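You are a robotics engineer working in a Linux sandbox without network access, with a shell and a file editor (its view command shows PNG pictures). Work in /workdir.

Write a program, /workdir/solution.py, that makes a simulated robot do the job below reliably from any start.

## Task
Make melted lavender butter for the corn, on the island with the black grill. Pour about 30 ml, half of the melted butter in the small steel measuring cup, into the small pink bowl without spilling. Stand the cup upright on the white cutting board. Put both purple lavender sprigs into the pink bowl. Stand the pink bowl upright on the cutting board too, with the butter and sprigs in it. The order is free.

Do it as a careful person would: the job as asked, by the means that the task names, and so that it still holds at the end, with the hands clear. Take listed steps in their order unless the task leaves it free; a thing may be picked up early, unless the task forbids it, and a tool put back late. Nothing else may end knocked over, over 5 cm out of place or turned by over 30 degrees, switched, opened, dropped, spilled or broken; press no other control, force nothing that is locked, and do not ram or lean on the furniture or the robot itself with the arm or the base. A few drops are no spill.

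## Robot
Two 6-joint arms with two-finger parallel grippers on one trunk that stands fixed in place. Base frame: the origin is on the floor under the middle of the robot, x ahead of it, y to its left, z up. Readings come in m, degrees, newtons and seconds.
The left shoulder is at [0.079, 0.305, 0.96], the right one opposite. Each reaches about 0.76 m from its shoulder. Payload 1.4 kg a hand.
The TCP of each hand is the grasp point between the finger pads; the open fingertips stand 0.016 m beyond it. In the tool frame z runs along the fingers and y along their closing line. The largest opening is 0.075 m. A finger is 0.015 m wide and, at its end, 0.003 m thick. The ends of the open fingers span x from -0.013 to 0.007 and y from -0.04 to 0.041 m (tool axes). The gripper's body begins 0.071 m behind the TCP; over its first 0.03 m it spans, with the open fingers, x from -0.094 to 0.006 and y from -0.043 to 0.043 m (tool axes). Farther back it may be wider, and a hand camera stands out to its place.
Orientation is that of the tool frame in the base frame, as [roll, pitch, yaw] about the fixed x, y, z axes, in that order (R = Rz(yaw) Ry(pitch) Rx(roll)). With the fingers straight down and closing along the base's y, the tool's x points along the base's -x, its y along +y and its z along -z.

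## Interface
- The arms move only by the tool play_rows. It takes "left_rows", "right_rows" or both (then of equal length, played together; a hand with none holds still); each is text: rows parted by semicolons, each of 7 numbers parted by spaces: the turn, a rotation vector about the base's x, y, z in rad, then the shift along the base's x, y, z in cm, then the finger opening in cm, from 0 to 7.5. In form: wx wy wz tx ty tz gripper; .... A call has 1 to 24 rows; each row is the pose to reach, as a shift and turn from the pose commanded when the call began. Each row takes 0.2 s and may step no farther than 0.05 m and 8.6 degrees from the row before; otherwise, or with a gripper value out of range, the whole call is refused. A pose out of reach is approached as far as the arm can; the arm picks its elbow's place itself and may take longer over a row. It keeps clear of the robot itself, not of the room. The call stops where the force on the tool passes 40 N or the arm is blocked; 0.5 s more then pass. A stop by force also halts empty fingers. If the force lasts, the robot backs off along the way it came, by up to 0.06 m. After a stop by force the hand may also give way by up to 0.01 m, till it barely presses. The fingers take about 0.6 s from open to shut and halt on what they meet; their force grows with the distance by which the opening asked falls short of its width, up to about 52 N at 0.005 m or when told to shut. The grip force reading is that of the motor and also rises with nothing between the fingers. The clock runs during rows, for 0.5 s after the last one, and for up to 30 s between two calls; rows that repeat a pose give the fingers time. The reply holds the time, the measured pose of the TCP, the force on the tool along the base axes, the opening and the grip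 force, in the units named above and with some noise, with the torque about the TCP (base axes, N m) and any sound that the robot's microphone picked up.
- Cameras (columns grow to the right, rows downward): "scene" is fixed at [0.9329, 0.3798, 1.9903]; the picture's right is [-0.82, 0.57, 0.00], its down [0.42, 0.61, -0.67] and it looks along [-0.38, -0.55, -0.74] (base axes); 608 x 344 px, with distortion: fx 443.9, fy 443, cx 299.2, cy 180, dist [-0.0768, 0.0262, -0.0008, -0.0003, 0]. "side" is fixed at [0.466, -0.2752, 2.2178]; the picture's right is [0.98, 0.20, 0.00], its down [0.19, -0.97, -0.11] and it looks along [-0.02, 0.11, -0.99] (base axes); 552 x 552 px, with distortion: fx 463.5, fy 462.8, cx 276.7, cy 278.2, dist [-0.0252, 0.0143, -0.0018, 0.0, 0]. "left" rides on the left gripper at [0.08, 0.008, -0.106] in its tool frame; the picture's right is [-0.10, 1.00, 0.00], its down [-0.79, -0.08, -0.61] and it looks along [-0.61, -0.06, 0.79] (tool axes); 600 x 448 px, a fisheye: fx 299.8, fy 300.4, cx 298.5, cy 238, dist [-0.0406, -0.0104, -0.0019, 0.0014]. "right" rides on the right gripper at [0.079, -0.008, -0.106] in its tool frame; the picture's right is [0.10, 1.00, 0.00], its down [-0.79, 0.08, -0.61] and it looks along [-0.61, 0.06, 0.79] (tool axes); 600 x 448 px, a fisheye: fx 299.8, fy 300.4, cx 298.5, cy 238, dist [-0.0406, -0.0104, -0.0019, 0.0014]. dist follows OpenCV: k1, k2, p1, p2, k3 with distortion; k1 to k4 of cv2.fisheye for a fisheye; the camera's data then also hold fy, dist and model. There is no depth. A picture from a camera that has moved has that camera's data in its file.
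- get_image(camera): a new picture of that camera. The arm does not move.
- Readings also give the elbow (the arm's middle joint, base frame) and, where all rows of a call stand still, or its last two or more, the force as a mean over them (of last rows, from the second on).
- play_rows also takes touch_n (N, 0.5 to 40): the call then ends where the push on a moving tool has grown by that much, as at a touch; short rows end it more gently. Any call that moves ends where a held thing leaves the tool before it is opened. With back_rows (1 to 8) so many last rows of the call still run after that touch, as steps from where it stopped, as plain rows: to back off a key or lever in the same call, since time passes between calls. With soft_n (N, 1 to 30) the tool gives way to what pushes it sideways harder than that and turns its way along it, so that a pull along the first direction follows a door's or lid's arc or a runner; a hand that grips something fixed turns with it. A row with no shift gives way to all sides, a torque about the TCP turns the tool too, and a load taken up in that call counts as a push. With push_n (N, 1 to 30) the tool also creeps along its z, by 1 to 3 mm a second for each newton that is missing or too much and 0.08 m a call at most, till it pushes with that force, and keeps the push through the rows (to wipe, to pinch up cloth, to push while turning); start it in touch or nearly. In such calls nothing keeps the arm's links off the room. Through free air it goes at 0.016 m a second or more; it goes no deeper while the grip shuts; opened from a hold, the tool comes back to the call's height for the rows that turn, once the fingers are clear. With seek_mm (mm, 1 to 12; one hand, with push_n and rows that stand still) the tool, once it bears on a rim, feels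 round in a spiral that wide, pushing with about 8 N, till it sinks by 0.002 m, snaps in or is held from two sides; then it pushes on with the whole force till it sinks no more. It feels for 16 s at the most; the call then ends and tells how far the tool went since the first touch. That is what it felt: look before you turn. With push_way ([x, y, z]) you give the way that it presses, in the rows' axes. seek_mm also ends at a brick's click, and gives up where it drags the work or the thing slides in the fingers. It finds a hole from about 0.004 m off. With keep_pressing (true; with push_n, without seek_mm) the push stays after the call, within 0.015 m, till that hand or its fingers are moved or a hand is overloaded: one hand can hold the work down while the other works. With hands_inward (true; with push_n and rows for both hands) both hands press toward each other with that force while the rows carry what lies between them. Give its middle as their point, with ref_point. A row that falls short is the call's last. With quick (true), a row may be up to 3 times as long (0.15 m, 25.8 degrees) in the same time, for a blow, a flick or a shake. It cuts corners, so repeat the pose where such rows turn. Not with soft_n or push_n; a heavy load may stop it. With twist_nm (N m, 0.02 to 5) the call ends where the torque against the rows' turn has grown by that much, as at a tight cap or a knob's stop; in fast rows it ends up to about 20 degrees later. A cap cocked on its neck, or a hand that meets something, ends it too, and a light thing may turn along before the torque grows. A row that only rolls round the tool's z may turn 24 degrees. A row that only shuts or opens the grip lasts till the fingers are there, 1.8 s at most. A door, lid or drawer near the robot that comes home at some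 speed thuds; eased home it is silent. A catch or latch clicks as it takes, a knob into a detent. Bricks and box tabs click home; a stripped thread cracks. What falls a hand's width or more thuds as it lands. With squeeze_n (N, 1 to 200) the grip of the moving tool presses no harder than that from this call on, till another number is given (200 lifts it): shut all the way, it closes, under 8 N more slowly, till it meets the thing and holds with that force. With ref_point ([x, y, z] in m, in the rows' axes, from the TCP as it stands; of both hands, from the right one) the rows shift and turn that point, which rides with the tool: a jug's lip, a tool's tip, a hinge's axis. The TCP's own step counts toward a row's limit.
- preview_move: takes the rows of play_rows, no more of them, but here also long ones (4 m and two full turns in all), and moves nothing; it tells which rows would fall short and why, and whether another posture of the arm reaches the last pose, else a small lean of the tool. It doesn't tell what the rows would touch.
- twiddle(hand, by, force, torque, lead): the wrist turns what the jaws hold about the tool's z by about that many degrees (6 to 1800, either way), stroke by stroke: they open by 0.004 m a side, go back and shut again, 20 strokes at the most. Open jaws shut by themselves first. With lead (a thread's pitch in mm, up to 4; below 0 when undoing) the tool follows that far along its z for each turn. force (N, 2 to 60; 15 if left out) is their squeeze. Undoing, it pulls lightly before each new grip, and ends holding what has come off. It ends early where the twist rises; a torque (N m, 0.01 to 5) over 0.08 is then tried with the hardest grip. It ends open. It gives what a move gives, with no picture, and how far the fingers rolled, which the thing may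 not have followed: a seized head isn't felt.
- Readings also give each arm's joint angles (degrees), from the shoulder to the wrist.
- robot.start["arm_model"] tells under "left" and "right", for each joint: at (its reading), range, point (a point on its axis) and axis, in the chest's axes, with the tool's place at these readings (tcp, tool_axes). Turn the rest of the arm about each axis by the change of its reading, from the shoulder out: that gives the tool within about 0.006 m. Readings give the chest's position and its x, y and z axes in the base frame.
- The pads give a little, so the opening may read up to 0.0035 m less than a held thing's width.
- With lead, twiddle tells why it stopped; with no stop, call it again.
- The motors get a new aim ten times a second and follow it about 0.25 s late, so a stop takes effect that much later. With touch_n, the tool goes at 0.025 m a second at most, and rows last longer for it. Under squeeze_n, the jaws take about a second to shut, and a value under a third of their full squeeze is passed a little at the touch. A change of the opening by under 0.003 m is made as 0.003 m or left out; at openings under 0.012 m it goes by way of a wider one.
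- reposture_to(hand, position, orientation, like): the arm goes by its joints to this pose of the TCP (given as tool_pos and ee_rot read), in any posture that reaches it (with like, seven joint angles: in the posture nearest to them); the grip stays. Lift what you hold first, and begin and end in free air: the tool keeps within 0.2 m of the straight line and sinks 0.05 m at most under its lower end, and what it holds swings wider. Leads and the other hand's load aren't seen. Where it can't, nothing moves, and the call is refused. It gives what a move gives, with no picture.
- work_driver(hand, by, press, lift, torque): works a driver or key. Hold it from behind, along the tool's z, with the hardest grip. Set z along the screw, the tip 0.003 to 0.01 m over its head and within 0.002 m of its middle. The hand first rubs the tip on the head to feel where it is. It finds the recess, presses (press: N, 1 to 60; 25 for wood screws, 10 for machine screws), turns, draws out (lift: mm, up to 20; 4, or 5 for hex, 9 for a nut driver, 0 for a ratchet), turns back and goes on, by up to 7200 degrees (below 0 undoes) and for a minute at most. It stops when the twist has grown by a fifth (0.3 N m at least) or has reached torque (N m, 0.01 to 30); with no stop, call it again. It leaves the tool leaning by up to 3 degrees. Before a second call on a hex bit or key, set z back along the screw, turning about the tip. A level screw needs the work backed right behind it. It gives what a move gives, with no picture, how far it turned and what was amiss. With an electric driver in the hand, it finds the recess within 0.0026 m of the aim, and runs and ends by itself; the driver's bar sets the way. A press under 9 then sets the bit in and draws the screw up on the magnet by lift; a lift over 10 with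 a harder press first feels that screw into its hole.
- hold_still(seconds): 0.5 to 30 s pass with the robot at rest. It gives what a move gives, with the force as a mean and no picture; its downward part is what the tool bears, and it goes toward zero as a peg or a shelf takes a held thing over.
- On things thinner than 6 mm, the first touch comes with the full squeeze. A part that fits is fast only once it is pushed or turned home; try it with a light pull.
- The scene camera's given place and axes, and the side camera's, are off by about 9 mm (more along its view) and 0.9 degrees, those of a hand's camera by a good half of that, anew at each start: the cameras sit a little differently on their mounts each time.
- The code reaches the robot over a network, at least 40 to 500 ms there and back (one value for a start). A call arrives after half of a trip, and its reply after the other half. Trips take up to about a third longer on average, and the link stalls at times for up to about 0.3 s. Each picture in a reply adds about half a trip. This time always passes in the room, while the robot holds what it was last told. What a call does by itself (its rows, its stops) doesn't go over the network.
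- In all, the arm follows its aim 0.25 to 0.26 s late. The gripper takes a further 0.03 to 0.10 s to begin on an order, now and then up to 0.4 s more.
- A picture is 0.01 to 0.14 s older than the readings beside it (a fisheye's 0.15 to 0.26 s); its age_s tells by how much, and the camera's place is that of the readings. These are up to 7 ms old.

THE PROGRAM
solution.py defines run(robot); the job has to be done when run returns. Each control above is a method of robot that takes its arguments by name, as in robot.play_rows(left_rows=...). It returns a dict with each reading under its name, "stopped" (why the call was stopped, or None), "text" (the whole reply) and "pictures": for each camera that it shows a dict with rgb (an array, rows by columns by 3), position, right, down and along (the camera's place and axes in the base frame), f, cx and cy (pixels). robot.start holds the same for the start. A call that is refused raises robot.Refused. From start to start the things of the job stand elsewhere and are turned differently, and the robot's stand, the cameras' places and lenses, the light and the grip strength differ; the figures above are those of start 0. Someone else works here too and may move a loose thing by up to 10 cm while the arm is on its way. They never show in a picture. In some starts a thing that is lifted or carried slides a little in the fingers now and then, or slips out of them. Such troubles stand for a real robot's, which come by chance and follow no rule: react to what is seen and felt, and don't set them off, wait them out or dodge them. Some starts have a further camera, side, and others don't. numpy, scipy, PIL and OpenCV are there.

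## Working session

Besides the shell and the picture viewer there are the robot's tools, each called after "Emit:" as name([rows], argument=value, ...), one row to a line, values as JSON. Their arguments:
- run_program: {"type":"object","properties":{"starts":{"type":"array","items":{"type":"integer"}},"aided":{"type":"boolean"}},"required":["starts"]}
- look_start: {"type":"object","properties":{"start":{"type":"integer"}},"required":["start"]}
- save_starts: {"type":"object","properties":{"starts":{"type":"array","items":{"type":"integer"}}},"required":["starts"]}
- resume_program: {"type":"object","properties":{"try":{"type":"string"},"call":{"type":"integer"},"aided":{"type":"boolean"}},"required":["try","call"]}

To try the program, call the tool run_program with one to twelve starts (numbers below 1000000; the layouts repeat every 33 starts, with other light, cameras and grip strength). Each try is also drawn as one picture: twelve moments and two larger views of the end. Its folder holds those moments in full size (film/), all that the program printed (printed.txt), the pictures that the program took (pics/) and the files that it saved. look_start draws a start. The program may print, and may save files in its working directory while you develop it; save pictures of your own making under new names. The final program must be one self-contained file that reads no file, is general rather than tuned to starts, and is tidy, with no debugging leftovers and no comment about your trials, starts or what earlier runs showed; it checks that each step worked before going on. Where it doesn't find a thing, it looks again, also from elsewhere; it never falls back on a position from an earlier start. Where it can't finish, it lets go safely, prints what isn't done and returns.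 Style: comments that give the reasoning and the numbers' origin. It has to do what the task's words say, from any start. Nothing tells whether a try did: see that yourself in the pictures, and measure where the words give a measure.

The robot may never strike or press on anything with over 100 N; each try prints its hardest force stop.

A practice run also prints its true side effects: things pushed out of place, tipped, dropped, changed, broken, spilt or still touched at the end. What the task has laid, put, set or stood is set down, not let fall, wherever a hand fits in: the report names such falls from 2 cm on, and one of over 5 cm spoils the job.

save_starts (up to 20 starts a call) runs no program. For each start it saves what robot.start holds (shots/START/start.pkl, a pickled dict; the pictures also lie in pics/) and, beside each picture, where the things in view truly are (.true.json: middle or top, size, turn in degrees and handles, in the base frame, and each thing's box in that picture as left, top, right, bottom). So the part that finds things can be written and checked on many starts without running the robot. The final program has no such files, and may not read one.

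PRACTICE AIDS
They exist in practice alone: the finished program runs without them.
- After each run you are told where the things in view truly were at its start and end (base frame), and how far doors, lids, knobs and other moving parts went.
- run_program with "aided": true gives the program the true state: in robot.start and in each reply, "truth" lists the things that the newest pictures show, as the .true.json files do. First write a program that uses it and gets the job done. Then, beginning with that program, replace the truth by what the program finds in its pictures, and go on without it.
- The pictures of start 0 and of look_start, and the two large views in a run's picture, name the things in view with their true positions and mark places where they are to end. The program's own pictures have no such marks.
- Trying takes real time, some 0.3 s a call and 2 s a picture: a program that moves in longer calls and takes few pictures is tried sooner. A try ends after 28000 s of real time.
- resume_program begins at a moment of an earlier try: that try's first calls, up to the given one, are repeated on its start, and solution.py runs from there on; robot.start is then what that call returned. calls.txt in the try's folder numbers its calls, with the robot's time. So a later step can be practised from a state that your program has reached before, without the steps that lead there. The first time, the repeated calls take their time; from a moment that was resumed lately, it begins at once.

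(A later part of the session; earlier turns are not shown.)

```bash
cd /workdir; wc -l src/*.py dev/*.py; ls runs | tail -30; cat src/p1_geometry.py src/p2_world.py
```

```text
   213 src/p1_geometry.py
    89 src/p2_world.py
   231 src/p3_arm.py
   158 src/p4a_view.py
   324 src/p4b_find.py
   133 src/p4c_eye.py
   243 src/p5_plans.py
   653 src/p6_job.py
   109 dev/base.py
    22 dev/build.py
    37 dev/coll.py
    18 dev/crop.py
    18 dev/errmodel.py
    17 dev/errmodel2.py
    65 dev/exp2.py
    26 dev/feas.py
    22 dev/kin0.py
    40 dev/lib.py
    17 dev/mkexp.py
    13 dev/mont.py
    40 dev/off.py
    88 dev/posefit.py
    12 dev/table.py
    16 dev/table2.py
    30 dev/zoom.py
  2634 total
006_start10
006_start12
006_start5
007_start1
008_start5
009_start5
010_start5
011_start0
011_start12
011_start16
011_start2
011_start21
011_start31
011_start7
011_start9
012_start0
013_start100
013_start101
013_start102
013_start103
013_start104
013_start105
014_start100
015_start100
016_start100
017_start101
017_start105
017_start115
017_start117
017_start125
import copy
from collections import Counter

import cv2
import numpy as np
from scipy.ndimage import map_coordinates
from scipy.spatial.transform import Rotation

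# ---------------------------------------------------------------------------------------------
# Sizes of the things (m). They say what to look for; all places come from the pictures.
# ---------------------------------------------------------------------------------------------
TOP = 0.92                      # height of the island's worktop
BOARD_TOP = TOP + 0.004
BOARD_HALF = (0.15, 0.255)      # half the board's width and length
CUP_HEIGHT = 0.052
CUP_INSIDE = 0.036              # inner radius at the rim; the rolled bead stands out to 0.039
CUP_OUTSIDE = 0.039
CUP_FLOOR = 0.034               # inner radius at the bottom
HANDLE_HEIGHT = 0.05
HANDLE_END = 0.126              # from the cup's axis; the handle is flat, at the rim's height
BOWL_HEIGHT = 0.074
BOWL_RADIUS = 0.0728
# (radius, height) of the middle of the bowl's wall, which is about 5 mm thick.
BOWL_WALL = np.array([(0.0, 0.004), (0.030, 0.004), (0.042, 0.014), (0.055, 0.029),
                      (0.063, 0.045), (0.0675, 0.060), (0.0705, 0.072)])
BOWL_SLOPE = 15                 # degrees by which the wall leans out under the rim
# Radius, height and ml of a pool of butter in the bowl.
POOL = np.array([(0.0, 0.004, 0), (0.025, 0.005, 5), (0.0314, 0.0065, 16), (0.0353, 0.0085, 30),
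                 (0.044, 0.0145, 63), (0.052, 0.026, 140)])
SPRIG_LENGTH = 0.114
GRILL_HALF = (0.232, 0.176)     # at its foot; higher up it bulges by 0.01
GRILL_CORNER = 0.075            # radius of its corners
GRILL_TOP = TOP + 0.136
FOOD_TOP = TOP + 0.19           # corn and chicken on the grill
POST_TOP = TOP + 0.125          # the jar and the mug


class Trouble(Exception):
    """A step could not be done, or did not work."""


# ---------------------------------------------------------------------------------------------
# Poses are 4 x 4 matrices and angles are degrees. Nearly all functions also take whole arrays
# of them, so that the planner can weigh thousands of ways at once.
# ---------------------------------------------------------------------------------------------
def turn(axis, degrees):
    """The turn about the x, y or z axis."""
    angle = np.radians(degrees)
    i, j = {"x": (1, 2), "y": (2, 0), "z": (0, 1)}[axis]
    pose = np.tile(np.eye(4), np.shape(angle) + (1, 1))
    pose[..., i, i] = pose[..., j, j] = np.cos(angle)
    pose[..., j, i] = np.sin(angle)
    pose[..., i, j] = -np.sin(angle)
    return pose


def shift(x=0.0, y=0.0, z=0.0):
    vector = np.stack(np.broadcast_arrays(x, y, z), -1)
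    pose = np.tile(np.eye(4), vector.shape[:-1] + (1, 1))
    pose[..., :3, 3] = vector
    return pose


def make_pose(rotation, position):
    pose = np.eye(4)
    pose[:3, :3], pose[:3, 3] = rotation, position
    return pose


def small_pose(values):
    """A pose from a shift (m) and a rotation vector (degrees)."""
    return make_pose(Rotation.from_rotvec(np.radians(values[3:6])).as_matrix(), values[:3])


def inverse(pose):
    return np.linalg.inv(pose)


def apply(pose, points):
    """The points (n x 3), as each of the poses places them."""
    return np.asarray(points) @ np.swapaxes(pose[..., :3, :3], -1, -2) + pose[..., None, :3, 3]


def angle_between(a, b):
    """The angle of the turn that leads from pose a to pose b."""
    trace = (a[..., :3, :3] * b[..., :3, :3]).sum((-1, -2))
    return np.degrees(np.arccos(np.clip((trace - 1) / 2, -1, 1)))


def blend(a, b, shares):
    """Poses on the straight way from a to b."""
    shares = np.asarray(shares, float)[:, None]
    whole = Rotation.from_matrix(b[:3, :3] @ a[:3, :3].T).as_rotvec()
    poses = shift(*(a[:3, 3] + shares * (b[:3, 3] - a[:3, 3])).T)
    poses[:, :3, :3] = Rotation.from_rotvec(shares * whole).as_matrix() @ a[:3, :3]
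    return poses


def heading(vector):
    return np.degrees(np.arctan2(vector[..., 1], vector[..., 0]))


def direction(degrees):
    return np.stack([np.cos(np.radians(degrees)), np.sin(np.radians(degrees))], -1)


def wrap(degrees):
    return (degrees + 180) % 360 - 180


def length(vector):
    return np.linalg.norm(vector, axis=-1)


def grid(*values):
    """All combinations of the values, as one flat array for each."""
    return [v.ravel() for v in np.meshgrid(*values, indexing="ij")]


def ring(radius, height, count):
    return np.c_[radius * direction(np.arange(count) * 360 / count), np.full(count, height)]


# ---------------------------------------------------------------------------------------------
# The arm. Link lengths and ranges are those of robot.start["arm_model"], without its third
# joint, which is fixed. side is 1 for the right arm and -1 for the left, its mirror image.
# ---------------------------------------------------------------------------------------------
LOWEST = np.array([-148, -88, 2, -88, 2, -118.0])
HIGHEST = np.array([173, 118, 175, 88, 178, 118.0])
UPPER_ARM = 0.264
FOREARM = (0.245, 0.06)
WRIST_LINK = 0.074
TCP_FROM_WRIST = np.array([0.044, 0.0, 0.1663])     # in the tool's axes
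FINGERS_DOWN = np.diag([-1.0, 1.0, -1.0, 1.0])
FINGERTIP = 0.016                                   # beyond the TCP


def shoulder(side):
    return np.array([0.06, -0.3 * side, 0.96])


def arm_frames(side, q):
    """The frames of elbow, wrist and tool at the joint angles q."""
    q = np.moveaxis(np.asarray(q, float), -1, 0)
    elbow = (shift(*shoulder(side)) @ turn("z", side * q[0]) @ shift(0.02) @ turn("y", q[1])
             @ shift(z=UPPER_ARM) @ turn("y", q[2] - 90))
    wrist = elbow @ shift(FOREARM[0], 0, FOREARM[1]) @ turn("y", q[3] - 90) @ shift(z=-WRIST_LINK)
    tool = (wrist @ turn("x", side * (90 - q[4])) @ turn("z", -side * q[5]) @ FINGERS_DOWN
            @ shift(*TCP_FROM_WRIST))
    return elbow, wrist, tool


def tool_pose(side, q):
    return arm_frames(side, q)[2]


def joint_angles(side, pose):
    """The joint angles (elbow up) for a pose of the tool; nan where it is out of reach."""
    # The last two axes meet in the wrist point, which lies in the arm's upright plane.
    wrist = pose[..., :3, 3] - pose[..., :3, :3] @ TCP_FROM_WRIST - shoulder(side)
    swing = heading(wrist)
    rest = turn("z", -swing) @ pose @ FINGERS_DOWN
    pitch = np.arctan2(rest[..., 0, 2], rest[..., 2, 2])
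    lean = np.arcsin(np.clip(rest[..., 1, 2], -1, 1))
    roll = np.arctan2(rest[..., 1, 0], rest[..., 1, 1])
    out = length(wrist[..., :2]) - 0.02 + WRIST_LINK * np.sin(pitch)
    up = wrist[..., 2] + WRIST_LINK * np.cos(pitch)
    span, forearm = np.hypot(out, up), np.hypot(*FOREARM)
    with np.errstate(invalid="ignore"):
        at_shoulder = np.arccos((UPPER_ARM**2 + span**2 - forearm**2) / (2 * UPPER_ARM * span))
        at_elbow = np.arccos((UPPER_ARM**2 + forearm**2 - span**2) / (2 * UPPER_ARM * forearm))
    second = np.degrees(np.arctan2(out, up) - at_shoulder)
    third = 180 - np.degrees(at_elbow - np.arctan2(FOREARM[1], FOREARM[0]))
    return np.stack([side * swing, second, third, np.degrees(pitch) + 180 - second - third,
                     90 + side * np.degrees(lean), -side * np.degrees(roll)], -1)


def hand_balls(opening):
    """Balls (x, y, z, radius in the tool's axes) that wrap the fingers, gripper and camera."""
    # A finger is a triangular plate that widens towards -x and thickens outward.
    finger = ((0.014, 0.002, (0.004, -0.006)), (0.0, 0.003, (0.003, -0.008, -0.018)),
              (-0.02, 0.006, (0.0, -0.017, -0.034)), (-0.045, 0.013, (-0.007, -0.03, -0.05)),
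              (-0.068, 0.013, (-0.007, -0.035, -0.06, -0.085)))
    balls = [(x, sign * (opening / 2 + r), z, r)
             for z, r, xs in finger for x in xs for sign in (-1, 1)]
    balls += [(x, y, -0.085, 0.015) for x in (-0.009, -0.044, -0.079) for y in (-0.028, 0, 0.028)]
    balls += [(-0.044, 0, z, 0.032) for z in (-0.115, -0.14, -0.166)]
    balls += [(x, 0, -0.118, 0.008) for x in (0.005, 0.03, 0.055)] + [(0.085, 0, -0.118, 0.022)]
    return np.array(balls)


TIP_BALLS = 10      # so many of the first hand balls make the fingertips, which do the touching


def arm_balls(side, q, opening):
    """Centres and radii of the balls that wrap hand, wrist and forearm at joint angles q."""
    elbow, wrist, tool = arm_frames(side, q)
    hand = hand_balls(opening)
    centres = np.concatenate([
        apply(tool, hand[:, :3]),
        apply(wrist, [(0.06, 0, 0), (0.04, 0, 0.04), (0, 0, WRIST_LINK)]),
        apply(elbow, [(0.17, 0, 0.055), (0.09, 0, 0.05)])], -2)
    return centres, np.r_[hand[:, 3], 0.045, 0.035, 0.045, 0.04, 0.04]


# Balls that wrap the things that are carried, in their own frames: the origin is under the
# middle of a vessel, with x along the cup's handle, or in the middle of a sprig, with x along it.
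CUP_BALLS = np.r_[np.c_[ring(0.030, 0.006, 10), np.full(10, 0.006)],
                  np.c_[ring(0.033, 0.026, 10), np.full(10, 0.005)],
                  np.c_[ring(0.036, 0.049, 14), np.full(14, 0.004)],
                  [(x, y, 0.05, 0.004) for x in (0.06, 0.08, 0.1, 0.122) for y in (-0.006, 0.006)]]
BOWL_BALLS = np.concatenate([np.c_[ring(r, z, 18), np.full(18, 0.004)] for r, z in BOWL_WALL[1:]])
SPRIG_BALLS = np.array([(x, 0, 0, 0.004) for x in np.linspace(-0.053, 0.053, 7)])


# ---------------------------------------------------------------------------------------------
# What stands on the island, and how far points are from it.
# ---------------------------------------------------------------------------------------------
def _solid(sideways, above):
    """The distance to an upright solid, from those to its side and its top."""
    return (np.hypot(np.maximum(sideways, 0), np.maximum(above, 0))
            + np.minimum(np.maximum(sideways, above), 0))


def from_post(points, centre, radius, top):
    return _solid(length(points[..., :2] - centre) - radius, points[..., 2] - top)


def from_block(points, centre, yaw, half, corner, top):
    along, across = direction(yaw), direction(yaw + 90)
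    offset = points[..., :2] - centre
    outline = _solid(np.abs(offset @ along) - half[0] + corner,
                     np.abs(offset @ across) - half[1] + corner) - corner
    return _solid(outline, points[..., 2] - top)


def from_line(points, a, b):
    a, b = np.asarray(a), np.asarray(b)
    share = np.clip((points - a) @ (b - a) / ((b - a) @ (b - a)), 0, 1)
    return length(points - a - share[..., None] * (b - a))


def from_wall(points, pose, profile):
    """The distance to the wall of an upright vessel with that (radius, height) profile."""
    section = np.stack([length(points[..., :2] - pose[:2, 3]), points[..., 2] - pose[2, 3]], -1)
    return np.min([from_line(section, a, b) for a, b in zip(profile, profile[1:])], 0)


def board_pose(board):
    return shift(board[0], board[1], BOARD_TOP) @ turn("z", board[2])


def inside_board(points, board):
    """How far the points lie inside the outline of a board at x, y, yaw."""
    offset = points[..., :2] - board[:2]
    return np.minimum(BOARD_HALF[0] - np.abs(offset @ direction(board[2])),
                      BOARD_HALF[1] - np.abs(offset @ direction(board[2] + 90)))


def inside_grill(points, grill):
    return -from_block(points, grill[:2], grill[2], GRILL_HALF, GRILL_CORNER, np.inf)


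class World:
    """Where the things were last seen."""

    def __init__(self):
        self.at = {}                    # the poses of "cup" and "bowl", unless they are in the hand
        self.sprigs = []                # the poses of those that lie loose
        self.board = self.grill = None  # x, y, yaw
        self.edge = None                # x of the island's near edge
        self.posts = []                 # other tall things: x, y, radius, top
        self.unsure = True              # while so, the arm keeps above all that stands about

    def footing(self, point):
        """The height of what a thing stands on there."""
        return BOARD_TOP if inside_board(point, self.board) > 0 else TOP

    def distance(self, points, without=()):
        """From each point to the nearest thing, leaving out those that are named."""
        found = [np.ones(points.shape[:-1])]
        if "top" not in without:
            found.append(points[..., 2] - BOARD_TOP)
        if self.unsure:
            # The island begins just ahead of the hands as they stand at the start.
            found.append(_solid(0.32 - points[..., 0], points[..., 2] - POST_TOP))
        if self.grill is not None:
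            place = (self.grill[:2], self.grill[2])
            found.append(from_block(points, *place, GRILL_HALF, GRILL_CORNER, GRILL_TOP - 0.01)
                         - 0.01)
            found.append(from_block(points, *place, (0.16, 0.15), 0.03, FOOD_TOP))
        if "bowl" in self.at and "bowl" not in without:
            found.append(from_wall(points, self.at["bowl"], BOWL_WALL) - 0.0025)
        if "cup" in self.at and "cup" not in without:
            # The butter counts as solid: no finger is to dip into it.
            wall = [(0.0, 0.02), (0.037, 0.02), (0.037, 0.0), (0.037, CUP_HEIGHT - 0.002)]
            found.append(from_wall(points, self.at["cup"], np.array(wall)) - 0.002)
        if "cup" in self.at:
            ends = apply(self.at["cup"], [(0.046, 0, 0.046), (HANDLE_END - 0.006, 0, 0.046)])
            found.append(from_line(points, *ends) - 0.009)
        found += [from_post(points, post[:2], *post[2:]) for post in self.posts]
        return np.min(found, 0)
```

```bash
cd /workdir; cat src/p3_arm.py src/p4a_view.py
```

```text
# ---------------------------------------------------------------------------------------------
# Moving one arm. Poses and joint angles here are the true ones, as far as they are known:
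# the readings plus the joint offsets that the survey finds.
# ---------------------------------------------------------------------------------------------
SAFE = 0.010                # the gap that ways keep: the soft joints trail by up to 7 mm
FREE = (0.040, 7.5)         # the longest step and turn of one row (0.2 s) with nothing to spill
STEADY = (0.018, 4.0)       # ... with a vessel, whose butter should not slosh
CREEP = (0.005, 2.0)        # ... for the last centimetres
OPEN, EMPTY = 0.075, 0.0012
# Degrees by which friction holds each joint behind its aim, in the sense in which it last moved.
FRICTION = np.array([0.22, 0.38, 0.28, 0.28, 0.42, 0.32])


class Load:
    """A held thing: its pose in the tool's frame and the balls that wrap it."""

    def __init__(self, pose, balls):
        self.pose, self.balls = pose, balls


class Arm:
    def __init__(self, robot, name, world):
        self.robot, self.name, self.world = robot, name, world
        self.side = 1 if name == "right" else -1
        self.offsets = np.zeros(6)
        self.random = np.random.default_rng(0)
        self.note(robot.start)
        self.sense = np.zeros(6)        # in which each joint last moved, from -1 to 1
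        self.opening = min(self.width, OPEN)
        self.load = None

    def note(self, reply):
        angles = Rotation.from_euler("xyz", reply[self.name + "_ee_rot"], degrees=True)
        self.read_pose = make_pose(angles.as_matrix(), reply[self.name + "_tool_pos"])
        self.read_q = np.delete(reply[self.name + "_joint angles"], 2)
        self.width = reply[self.name + "_width"]
        self.reply = reply

    @property
    def q(self):
        return self.read_q + self.offsets

    @property
    def pose(self):
        return tool_pose(self.side, self.q)

    def solve(self, poses):
        return joint_angles(self.side, poses)

    # -- what is in reach and clear ----------------------------------------------------------
    def reach_left(self, q):
        """Degrees to the nearest end of a joint's range; the elbow is not to stretch out."""
        read = q - self.offsets
        left = np.minimum(read - LOWEST, HIGHEST - read).min(-1)
        return np.nan_to_num(np.minimum(left, (q[..., 2] - 18) / 2), nan=-90)

    def room(self, q, opening=None, load=None, tips_touch=(), load_touches=()):
        """The least gap (m) between the arm, with its load, and anything else, at each q.

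        A degree left in a joint's range counts as 4 mm, about what it moves the tool.
        """
        opening = self.opening if opening is None else opening
        room = np.array(0.004 * self.reach_left(q))
        some = room > 0
        if not some.any():
            return room
        centres, radii = arm_balls(self.side, q[some], opening)
        tips = self.world.distance(centres[:, :TIP_BALLS], tips_touch) - radii[:TIP_BALLS]
        rest = self.world.distance(centres[:, TIP_BALLS:]) - radii[TIP_BALLS:]
        gaps = [room[some], tips.min(1) + 0.004, rest.min(1)]
        # The hand also has to stay off the arm's own column, and well off the other arm.
        for side, radius in ((self.side, 0.09), (-self.side, 0.16)):
            apart = length(centres[:, :-2, :2] - shoulder(side)[:2]) - radii[:-2]
            gaps.append(apart.min(1) - radius)
        if load is not None:
            held = load.pose if load.pose.ndim == 2 else load.pose[some]
            points = apply(tool_pose(self.side, q[some]) @ held, load.balls[:, :3])
            gaps.append((self.world.distance(points, load_touches) - load.balls[:, 3]).min(1))
        room[some] = np.min(gaps, 0)
        return room

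    def find_way(self, start, goal, to_q, spread, weights, load_touches=()):
        """A clear path of joint angles between two states, which to_q turns into joint angles.

        It is straight if that is clear, else the shortest by one or two of some random points.
        """
        def room(states):
            return self.room(to_q(states), load=self.load, load_touches=load_touches)

        ends = room(np.array([start, goal]))
        shares = np.linspace(0, 1, 13)

        def clear(a, b, gap_a, gap_b):
            # Near an end that is itself close to something, that closeness is allowed.
            legs = a[..., None, :] + shares[:, None] * (b - a)[..., None, :]
            needed = np.minimum(gap_a + 0.04 * shares, gap_b + 0.04 * (1 - shares)) - 0.003
            return (room(legs) >= np.minimum(needed, 1.5 * SAFE)).all(-1)

        def confirmed(*points):
            states = np.concatenate([np.linspace(a, b, 40) for a, b in zip(points, points[1:])])
            return to_q(states) if room(states).min() >= min(ends.min() - 0.004, SAFE) else None

        if clear(start, goal, *ends) and (path := confirmed(start, goal)) is not None:
            return path
        for scale in (1, 1, 2, 2, 3, 4):
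            vias = (start + self.random.uniform(-0.1, 1.1, (400, 1)) * (goal - start)
                    + self.random.normal(0, scale, (400, 6)) * spread)
            vias = vias[room(vias) > 1.5 * SAFE]
            first, last = vias[clear(start, vias, ends[0], 1)], vias[clear(vias, goal, 1, ends[1])]
            pairs = [(a, b) for a in first[:60] for b in last[:60]]
            pairs.sort(key=lambda p: length(np.diff([start, *p, goal], axis=0) * weights).sum())
            for a, b in pairs[:150]:
                if clear(a, b, 1, 1) and (path := confirmed(start, a, b, goal)) is not None:
                    return path
        raise Trouble("no clear way for the arm")

    def way_to(self, goal):
        # The weights say how far each joint moves the hand.
        return self.find_way(self.q, goal, lambda q: q, np.array([6, 7, 10, 10, 10, 10]),
                             np.array([1, 1, 0.8, 0.5, 0.4, 0.25]))

    def way_with_vessel(self, goal):
        """A way that brings the held vessel to a pose, tilted no more than at its two ends."""
        def state(pose):
            """x, y, z, the turn about the upright and the tilt as a rotation vector."""
            axis = np.cross([0, 0, 1], pose[:3, 2])
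            tilt = axis / max(length(axis), 1e-9) * np.arccos(np.clip(pose[2, 2], -1, 1))
            yaw = heading(Rotation.from_rotvec(-tilt).apply(pose[:3, 0]))
            return np.r_[pose[:3, 3], yaw, np.degrees(tilt[:2])]

        def to_q(states):
            tilts = np.radians(states[..., 4:]).reshape(-1, 2)
            tilts = Rotation.from_rotvec(np.c_[tilts, np.zeros(len(tilts))]).as_matrix()
            poses = shift(states[..., 0], states[..., 1], states[..., 2]) @ turn("z", states[..., 3])
            poses[..., :3, :3] = tilts.reshape(poses.shape[:-2] + (3, 3)) @ poses[..., :3, :3]
            return self.solve(poses @ inverse(self.load.pose))

        start, end = state(self.pose @ self.load.pose), state(goal)
        # Turn the way round that the wrist's roll allows: it is what mostly makes this turn.
        roll = self.solve(goal @ inverse(self.load.pose))[5] - self.q[5]
        end[3] = start[3] - self.side * roll + wrap(end[3] - start[3] + self.side * roll)
        return self.find_way(start, end, to_q, np.array([0.025, 0.025, 0.02, 12, 0, 0]),
                             np.array([1, 1, 2, 0.001, 0, 0]))

    # -- moving ------------------------------------------------------------------------------
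    def play(self, start, poses, **options):
        """Plays rows that lead from the pose start through these poses."""
        rows = [[*Rotation.from_matrix(pose[:3, :3] @ start[:3, :3].T).as_rotvec(),
                 *100 * (pose[:3, 3] - start[:3, 3]), 100 * self.opening] for pose in poses]
        text = "; ".join(" ".join(f"{value:.4f}" for value in row) for row in rows)
        reply = self.robot.play_rows(**{self.name + "_rows": text}, **options)
        self.note(reply)
        if reply["stopped"]:
            raise Trouble(f"the arm was stopped: {reply['stopped']}")
        if any("out of reach" in key for key in reply):
            raise Trouble("a pose was out of the arm's reach")
        self.check_load()

    def check_load(self):
        # Empty fingers read under 0.8 mm; the thinnest hold, on the cup's wall, reads 2 mm.
        if self.load is not None and self.width < EMPTY:
            raise Trouble("the fingers hold nothing")

    def follow(self, path, pace=FREE):
        """Goes along a path of joint angles that begins at the present ones, easing in and out.

        Rows count from the last command, so whatever lead that has for a load's sag is kept.
        """
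        path = np.asarray(path) - self.offsets
        if not np.isfinite(path).all():
            raise Trouble("a way leads out of the arm's reach")
        senses = [self.sense]
        for step in np.diff(path, axis=0):
            senses.append(np.clip(senses[-1] + step / 0.3, -1, 1))
        path, self.sense = path + FRICTION * senses, senses[-1]
        poses = tool_pose(self.side, path)
        steps = np.maximum(length(np.diff(poses[:, :3, 3], axis=0)) / pace[0],
                           angle_between(poses[:-1], poses[1:]) / pace[1])
        done, start = np.r_[0, np.cumsum(steps + 1e-6)], poses[0]
        # A call has 24 rows at the most, and easing takes up to a third of them.
        calls = int(np.ceil(done[-1] / 16))
        for begin in np.arange(calls) * done[-1] / calls:
            count = int(np.ceil(1.45 * done[-1] / calls))
            speeds = np.minimum(np.sin(np.pi * (np.arange(count) + 0.5) / count), 0.6)
            marks = begin + np.cumsum(speeds) / speeds.sum() * done[-1] / calls
            rows = tool_pose(self.side, np.stack([np.interp(marks, done, q) for q in path.T], -1))
            self.play(start, rows)
            start = rows[-1]

    def go(self, goal):
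        """Goes to the joint angles goal through free air."""
        self.follow(self.way_to(goal))

    def slide(self, goal, within=0.002, tries=4, pace=CREEP):
        """Moves the tool straight to a pose, and goes on while friction or sag leave it short."""
        for _ in range(tries):
            # A turn counts by what it moves a vessel's far side, 6 cm away.
            if max(length((goal - self.pose)[:3, 3]), angle_between(goal, self.pose) / 1000) < within:
                return
            self.follow(self.solve(blend(self.pose, goal, np.linspace(0, 1, 12))), pace)

    def rise(self, height):
        """Goes straight up, or up and back along the fingers, as far as the arm reaches."""
        up, back = grid(height * np.array([1, 0.75, 0.5, 0.25]), (0, 0.02, 0.04))
        goals = shift(z=up) @ self.pose @ shift(z=-back)
        room = self.room(self.solve(goals), load=self.load, load_touches=("top",))
        best = np.argmax(np.minimum(room, SAFE) + 0.1 * up - 0.02 * back)
        if self.reach_left(self.solve(goals[best])) > 1:
            self.slide(goals[best], 0.008, 2, STEADY)

    def stay(self, rows, **options):
        self.play(np.eye(4), [np.eye(4)] * rows, **options)

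    def press(self, lowest):
        """Sinks with a light push till the tool rests on something, or is below lowest."""
        while (height := self.pose[2, 3]) > lowest:
            # Through free air, four such rows sink by about 18 mm.
            self.stay(4, push_n=3, push_way=[0, 0, -1])
            if height - self.pose[2, 3] < 0.004:
                return True
        return False

    def grip(self, opening, squeeze=200):
        self.opening = opening
        self.stay(3, squeeze_n=squeeze)

    def wait(self, seconds):
        self.note(self.robot.hold_still(seconds=seconds))
        self.check_load()


# ---------------------------------------------------------------------------------------------
# Pictures. Light and colour cast differ, so all colours are taken relative to the worktop's:
# red is log(R/G), blue is log(B/G) and light is log(G), and all three are 0 on the worktop.
# ---------------------------------------------------------------------------------------------
PICTURE_CIRCLE = 1.0    # the fisheye's picture ends at this many focal lengths from its centre


class View:
    """A picture with the pose of its camera (x to the right, y down, z along the view)."""

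    def __init__(self, picture):
        axes = np.array([picture["right"], picture["down"], picture["along"]], float).T
        self.pose = make_pose(Rotation.from_matrix(axes).as_matrix(), picture["position"])
        self.focal = np.array([picture["f"], picture.get("fy", picture["f"])])
        self.centre = np.array([picture["cx"], picture["cy"]])
        self.fisheye = picture.get("model") == "fisheye"
        self.lens = np.array(picture.get("dist", np.zeros(5)), float)
        self.image = cv2.GaussianBlur(picture["rgb"].astype(np.float32), (0, 0), 0.6)
        self.white = np.ones(3)
        self.clear = np.zeros(self.image.shape[:2], np.uint8)   # 1 where it shows the room
        self.clear[2:-2, 2:-2] = 1
        if self.fisheye:
            rows, columns = np.indices(self.clear.shape)
            off_centre = length((np.dstack([columns, rows]) - self.centre) / self.focal)
            self.clear[off_centre > PICTURE_CIRCLE] = 0

    def project(self, points):
        """The pixels of points that are given in the camera's frame."""
        if self.fisheye:
            off = length(points[..., :2]) + 1e-12
            angle = np.minimum(np.arctan2(off, points[..., 2]), 1.4)
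            scale = angle * np.polyval(np.r_[self.lens[::-1], 1], angle**2) / off
            return points[..., :2] * scale[..., None] * self.focal + self.centre
        flat = np.clip(points[..., :2] / np.maximum(points[..., 2:], 1e-3), -1.2, 1.2)
        k1, k2, p1, p2, k3 = self.lens
        square = (flat**2).sum(-1, keepdims=True)
        bent = (flat * (np.polyval([k3, k2, k1, 1], square) + 2 * (flat @ [p2, p1])[..., None])
                + square * [p2, p1])
        return bent * self.focal + self.centre

    def pixels(self, points):
        return self.project((np.asarray(points) - self.pose[:3, 3]) @ self.pose[:3, :3])

    def hide(self, points, margin=4):
        """Marks what lies behind these points (in the camera's frame) as not seen."""
        hull = cv2.convexHull(np.round(self.project(points)).astype(np.int32))
        cv2.fillConvexPoly(self.clear, hull, 0)
        cv2.polylines(self.clear, [hull], True, 0, 2 * margin)

    def shows(self, pixels):
        where = np.clip(np.round(pixels).astype(int), 0, np.array(self.clear.shape[::-1]) - 1)
        return self.clear[where[..., 1], where[..., 0]] > 0

    def sample(self, pixels):
        """R, G and B at these pixels, as shares of the worktop's."""
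        where = [pixels[..., 1], pixels[..., 0]]
        return np.stack([map_coordinates(self.image[..., k], where, order=1, mode="nearest")
                         for k in range(3)], -1) / self.white

    def colours(self, points):
        """red, blue and light where the picture shows these points, and whether it does."""
        pixels = self.pixels(points)
        r, g, b = np.moveaxis(np.log(self.sample(pixels) + 0.03), -1, 0)
        return r - g, b - g, g, self.shows(pixels)

    def bright_colours(self, points):
        """R, G and B at those of the points that are seen, and neither dark nor glaring."""
        pixels = self.pixels(points.reshape(-1, 3))
        rgb = (self.sample(pixels) * self.white)[self.shows(pixels)] + 1
        return rgb[(rgb.max(1) < 250) & (rgb[:, 1] > 0.55 * np.percentile(np.r_[rgb[:, 1], 0], 85))]

    def expose(self, white, points):
        """Takes the worktop's tint from white, and its brightness from where it shows."""
        rgb = self.bright_colours(points)
        bare = (np.abs(tint(rgb) - tint(white)) < 0.04).all(1)
        self.white = white * (np.median(rgb[bare, 1]) / white[1] if bare.sum() > 40 else 1)

    def edges(self, points, outward, reach, strength):
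        """Looks for an edge across each point, up to reach pixels to either side.

        strength rates the steps (inner side less outer) in red, blue and light. Gives the
        edges' pixels, the direction across them, and how strong they are: 0 where not seen.
        """
        pixels = self.pixels(points)
        along = self.pixels(points + 0.01 * np.cross([0, 0, 1], outward)) - pixels
        across = along[:, ::-1] * [1, -1] / length(along)[:, None]
        across *= np.sign(((self.pixels(points + 0.01 * outward) - pixels) * across).sum(1))[:, None]
        marks = np.arange(-reach - 1.5, reach + 1.6, 0.5)
        lines = pixels[:, None] + marks[:, None] * across[:, None]
        # Logarithms would shift an edge towards its dark side, so these steps are linear.
        rgb = self.sample(lines)
        r, g, b = np.moveaxis((rgb[:, :-4] - rgb[:, 4:]) / rgb.mean((1, 2), keepdims=True), -1, 0)
        rating = strength(r - g, b - g, g)
        best = 1 + np.argmax(rating[:, 1:-1], 1)
        before, peak, after = np.take_along_axis(rating, best[:, None] + [-1, 0, 1], 1).T
        is_peak = (peak >= before) & (peak >= after) & self.shows(lines).all(1)
        between = np.where(is_peak, (before - after) / (before - 2 * peak + after - 1e-9), 0) / 4
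        return pixels + (marks[2 + best] + between)[:, None] * across, across, peak * is_peak


def on_level(view, point, height):
    """The point at that height which the view shows in the same pixel."""
    camera = view.pose[:3, 3]
    return camera + (point - camera) * (height - camera[2]) / (point[2] - camera[2])


def tint(rgb):
    return np.log(rgb[..., ::2] / rgb[..., 1:2])


def balance(views, points):
    """Finds the worktop's colour in views of one camera, from points that are mostly on it."""
    rgb = np.concatenate([view.bright_colours(points) for view in views] + [[(170, 170, 170)]])
    tints = tint(rgb)
    # Board, bowl and towel are all bluer than the worktop, so it is the yellowest large cluster.
    crowd = (np.abs(tints[::len(tints) // 300 + 1, None] - tints) < 0.02).all(-1).sum(1)
    common = tints[::len(tints) // 300 + 1][crowd >= 0.5 * crowd.max()]
    middle = common[np.argmin(common[:, 1])]
    for _ in range(4):
        bare = (np.abs(tints - middle) < 0.035).all(1)
        middle = np.median(tints[bare], 0)
    white = np.exp(np.insert(middle, 1, 0)) * np.median(rgb[bare, 1])
    for view in views:
        view.expose(white, points)
    return white


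def cells(centre, half, step, height):
    """A level grid of points round a centre."""
    x, y = np.meshgrid(*[c + step * np.arange(-round(h / step), round(h / step) + 1)
                         for c, h in zip(centre[:2], np.broadcast_to(half, 2))], indexing="ij")
    return np.dstack([x, y, np.full(x.shape, height)])


def mean_under(values, seen, kernel):
    """For each place of the kernel: the mean of the seen values under it, and the share seen."""
    kernel = kernel.astype(np.float32) / kernel.sum()
    total, share = (cv2.filter2D(a.astype(np.float32), -1, kernel, borderType=cv2.BORDER_CONSTANT)
                    for a in (values * seen, seen))
    return total / np.maximum(share, 0.25), share


def robust_fit(residuals, start, priors, scale, rounds=6):
    """Gauss-Newton that heeds residuals beyond scale less and less (Cauchy's weights).

    priors tells by how much each unknown may differ from 0, as a residual differs by 1.
    """
    values, priors = np.array(start, float), np.asarray(priors, float)
    for _ in range(rounds):
        now = residuals(values)
        slopes = np.array([(residuals(values + step) - now) / 1e-3
                           for step in 1e-3 * np.diag(priors)]).reshape(len(priors), -1)
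        weighted = slopes / (1 + (now / scale)**2)
        values -= priors * np.linalg.solve(weighted @ slopes.T + np.eye(len(priors)),
                                           weighted @ now + values / priors)
    return values
```

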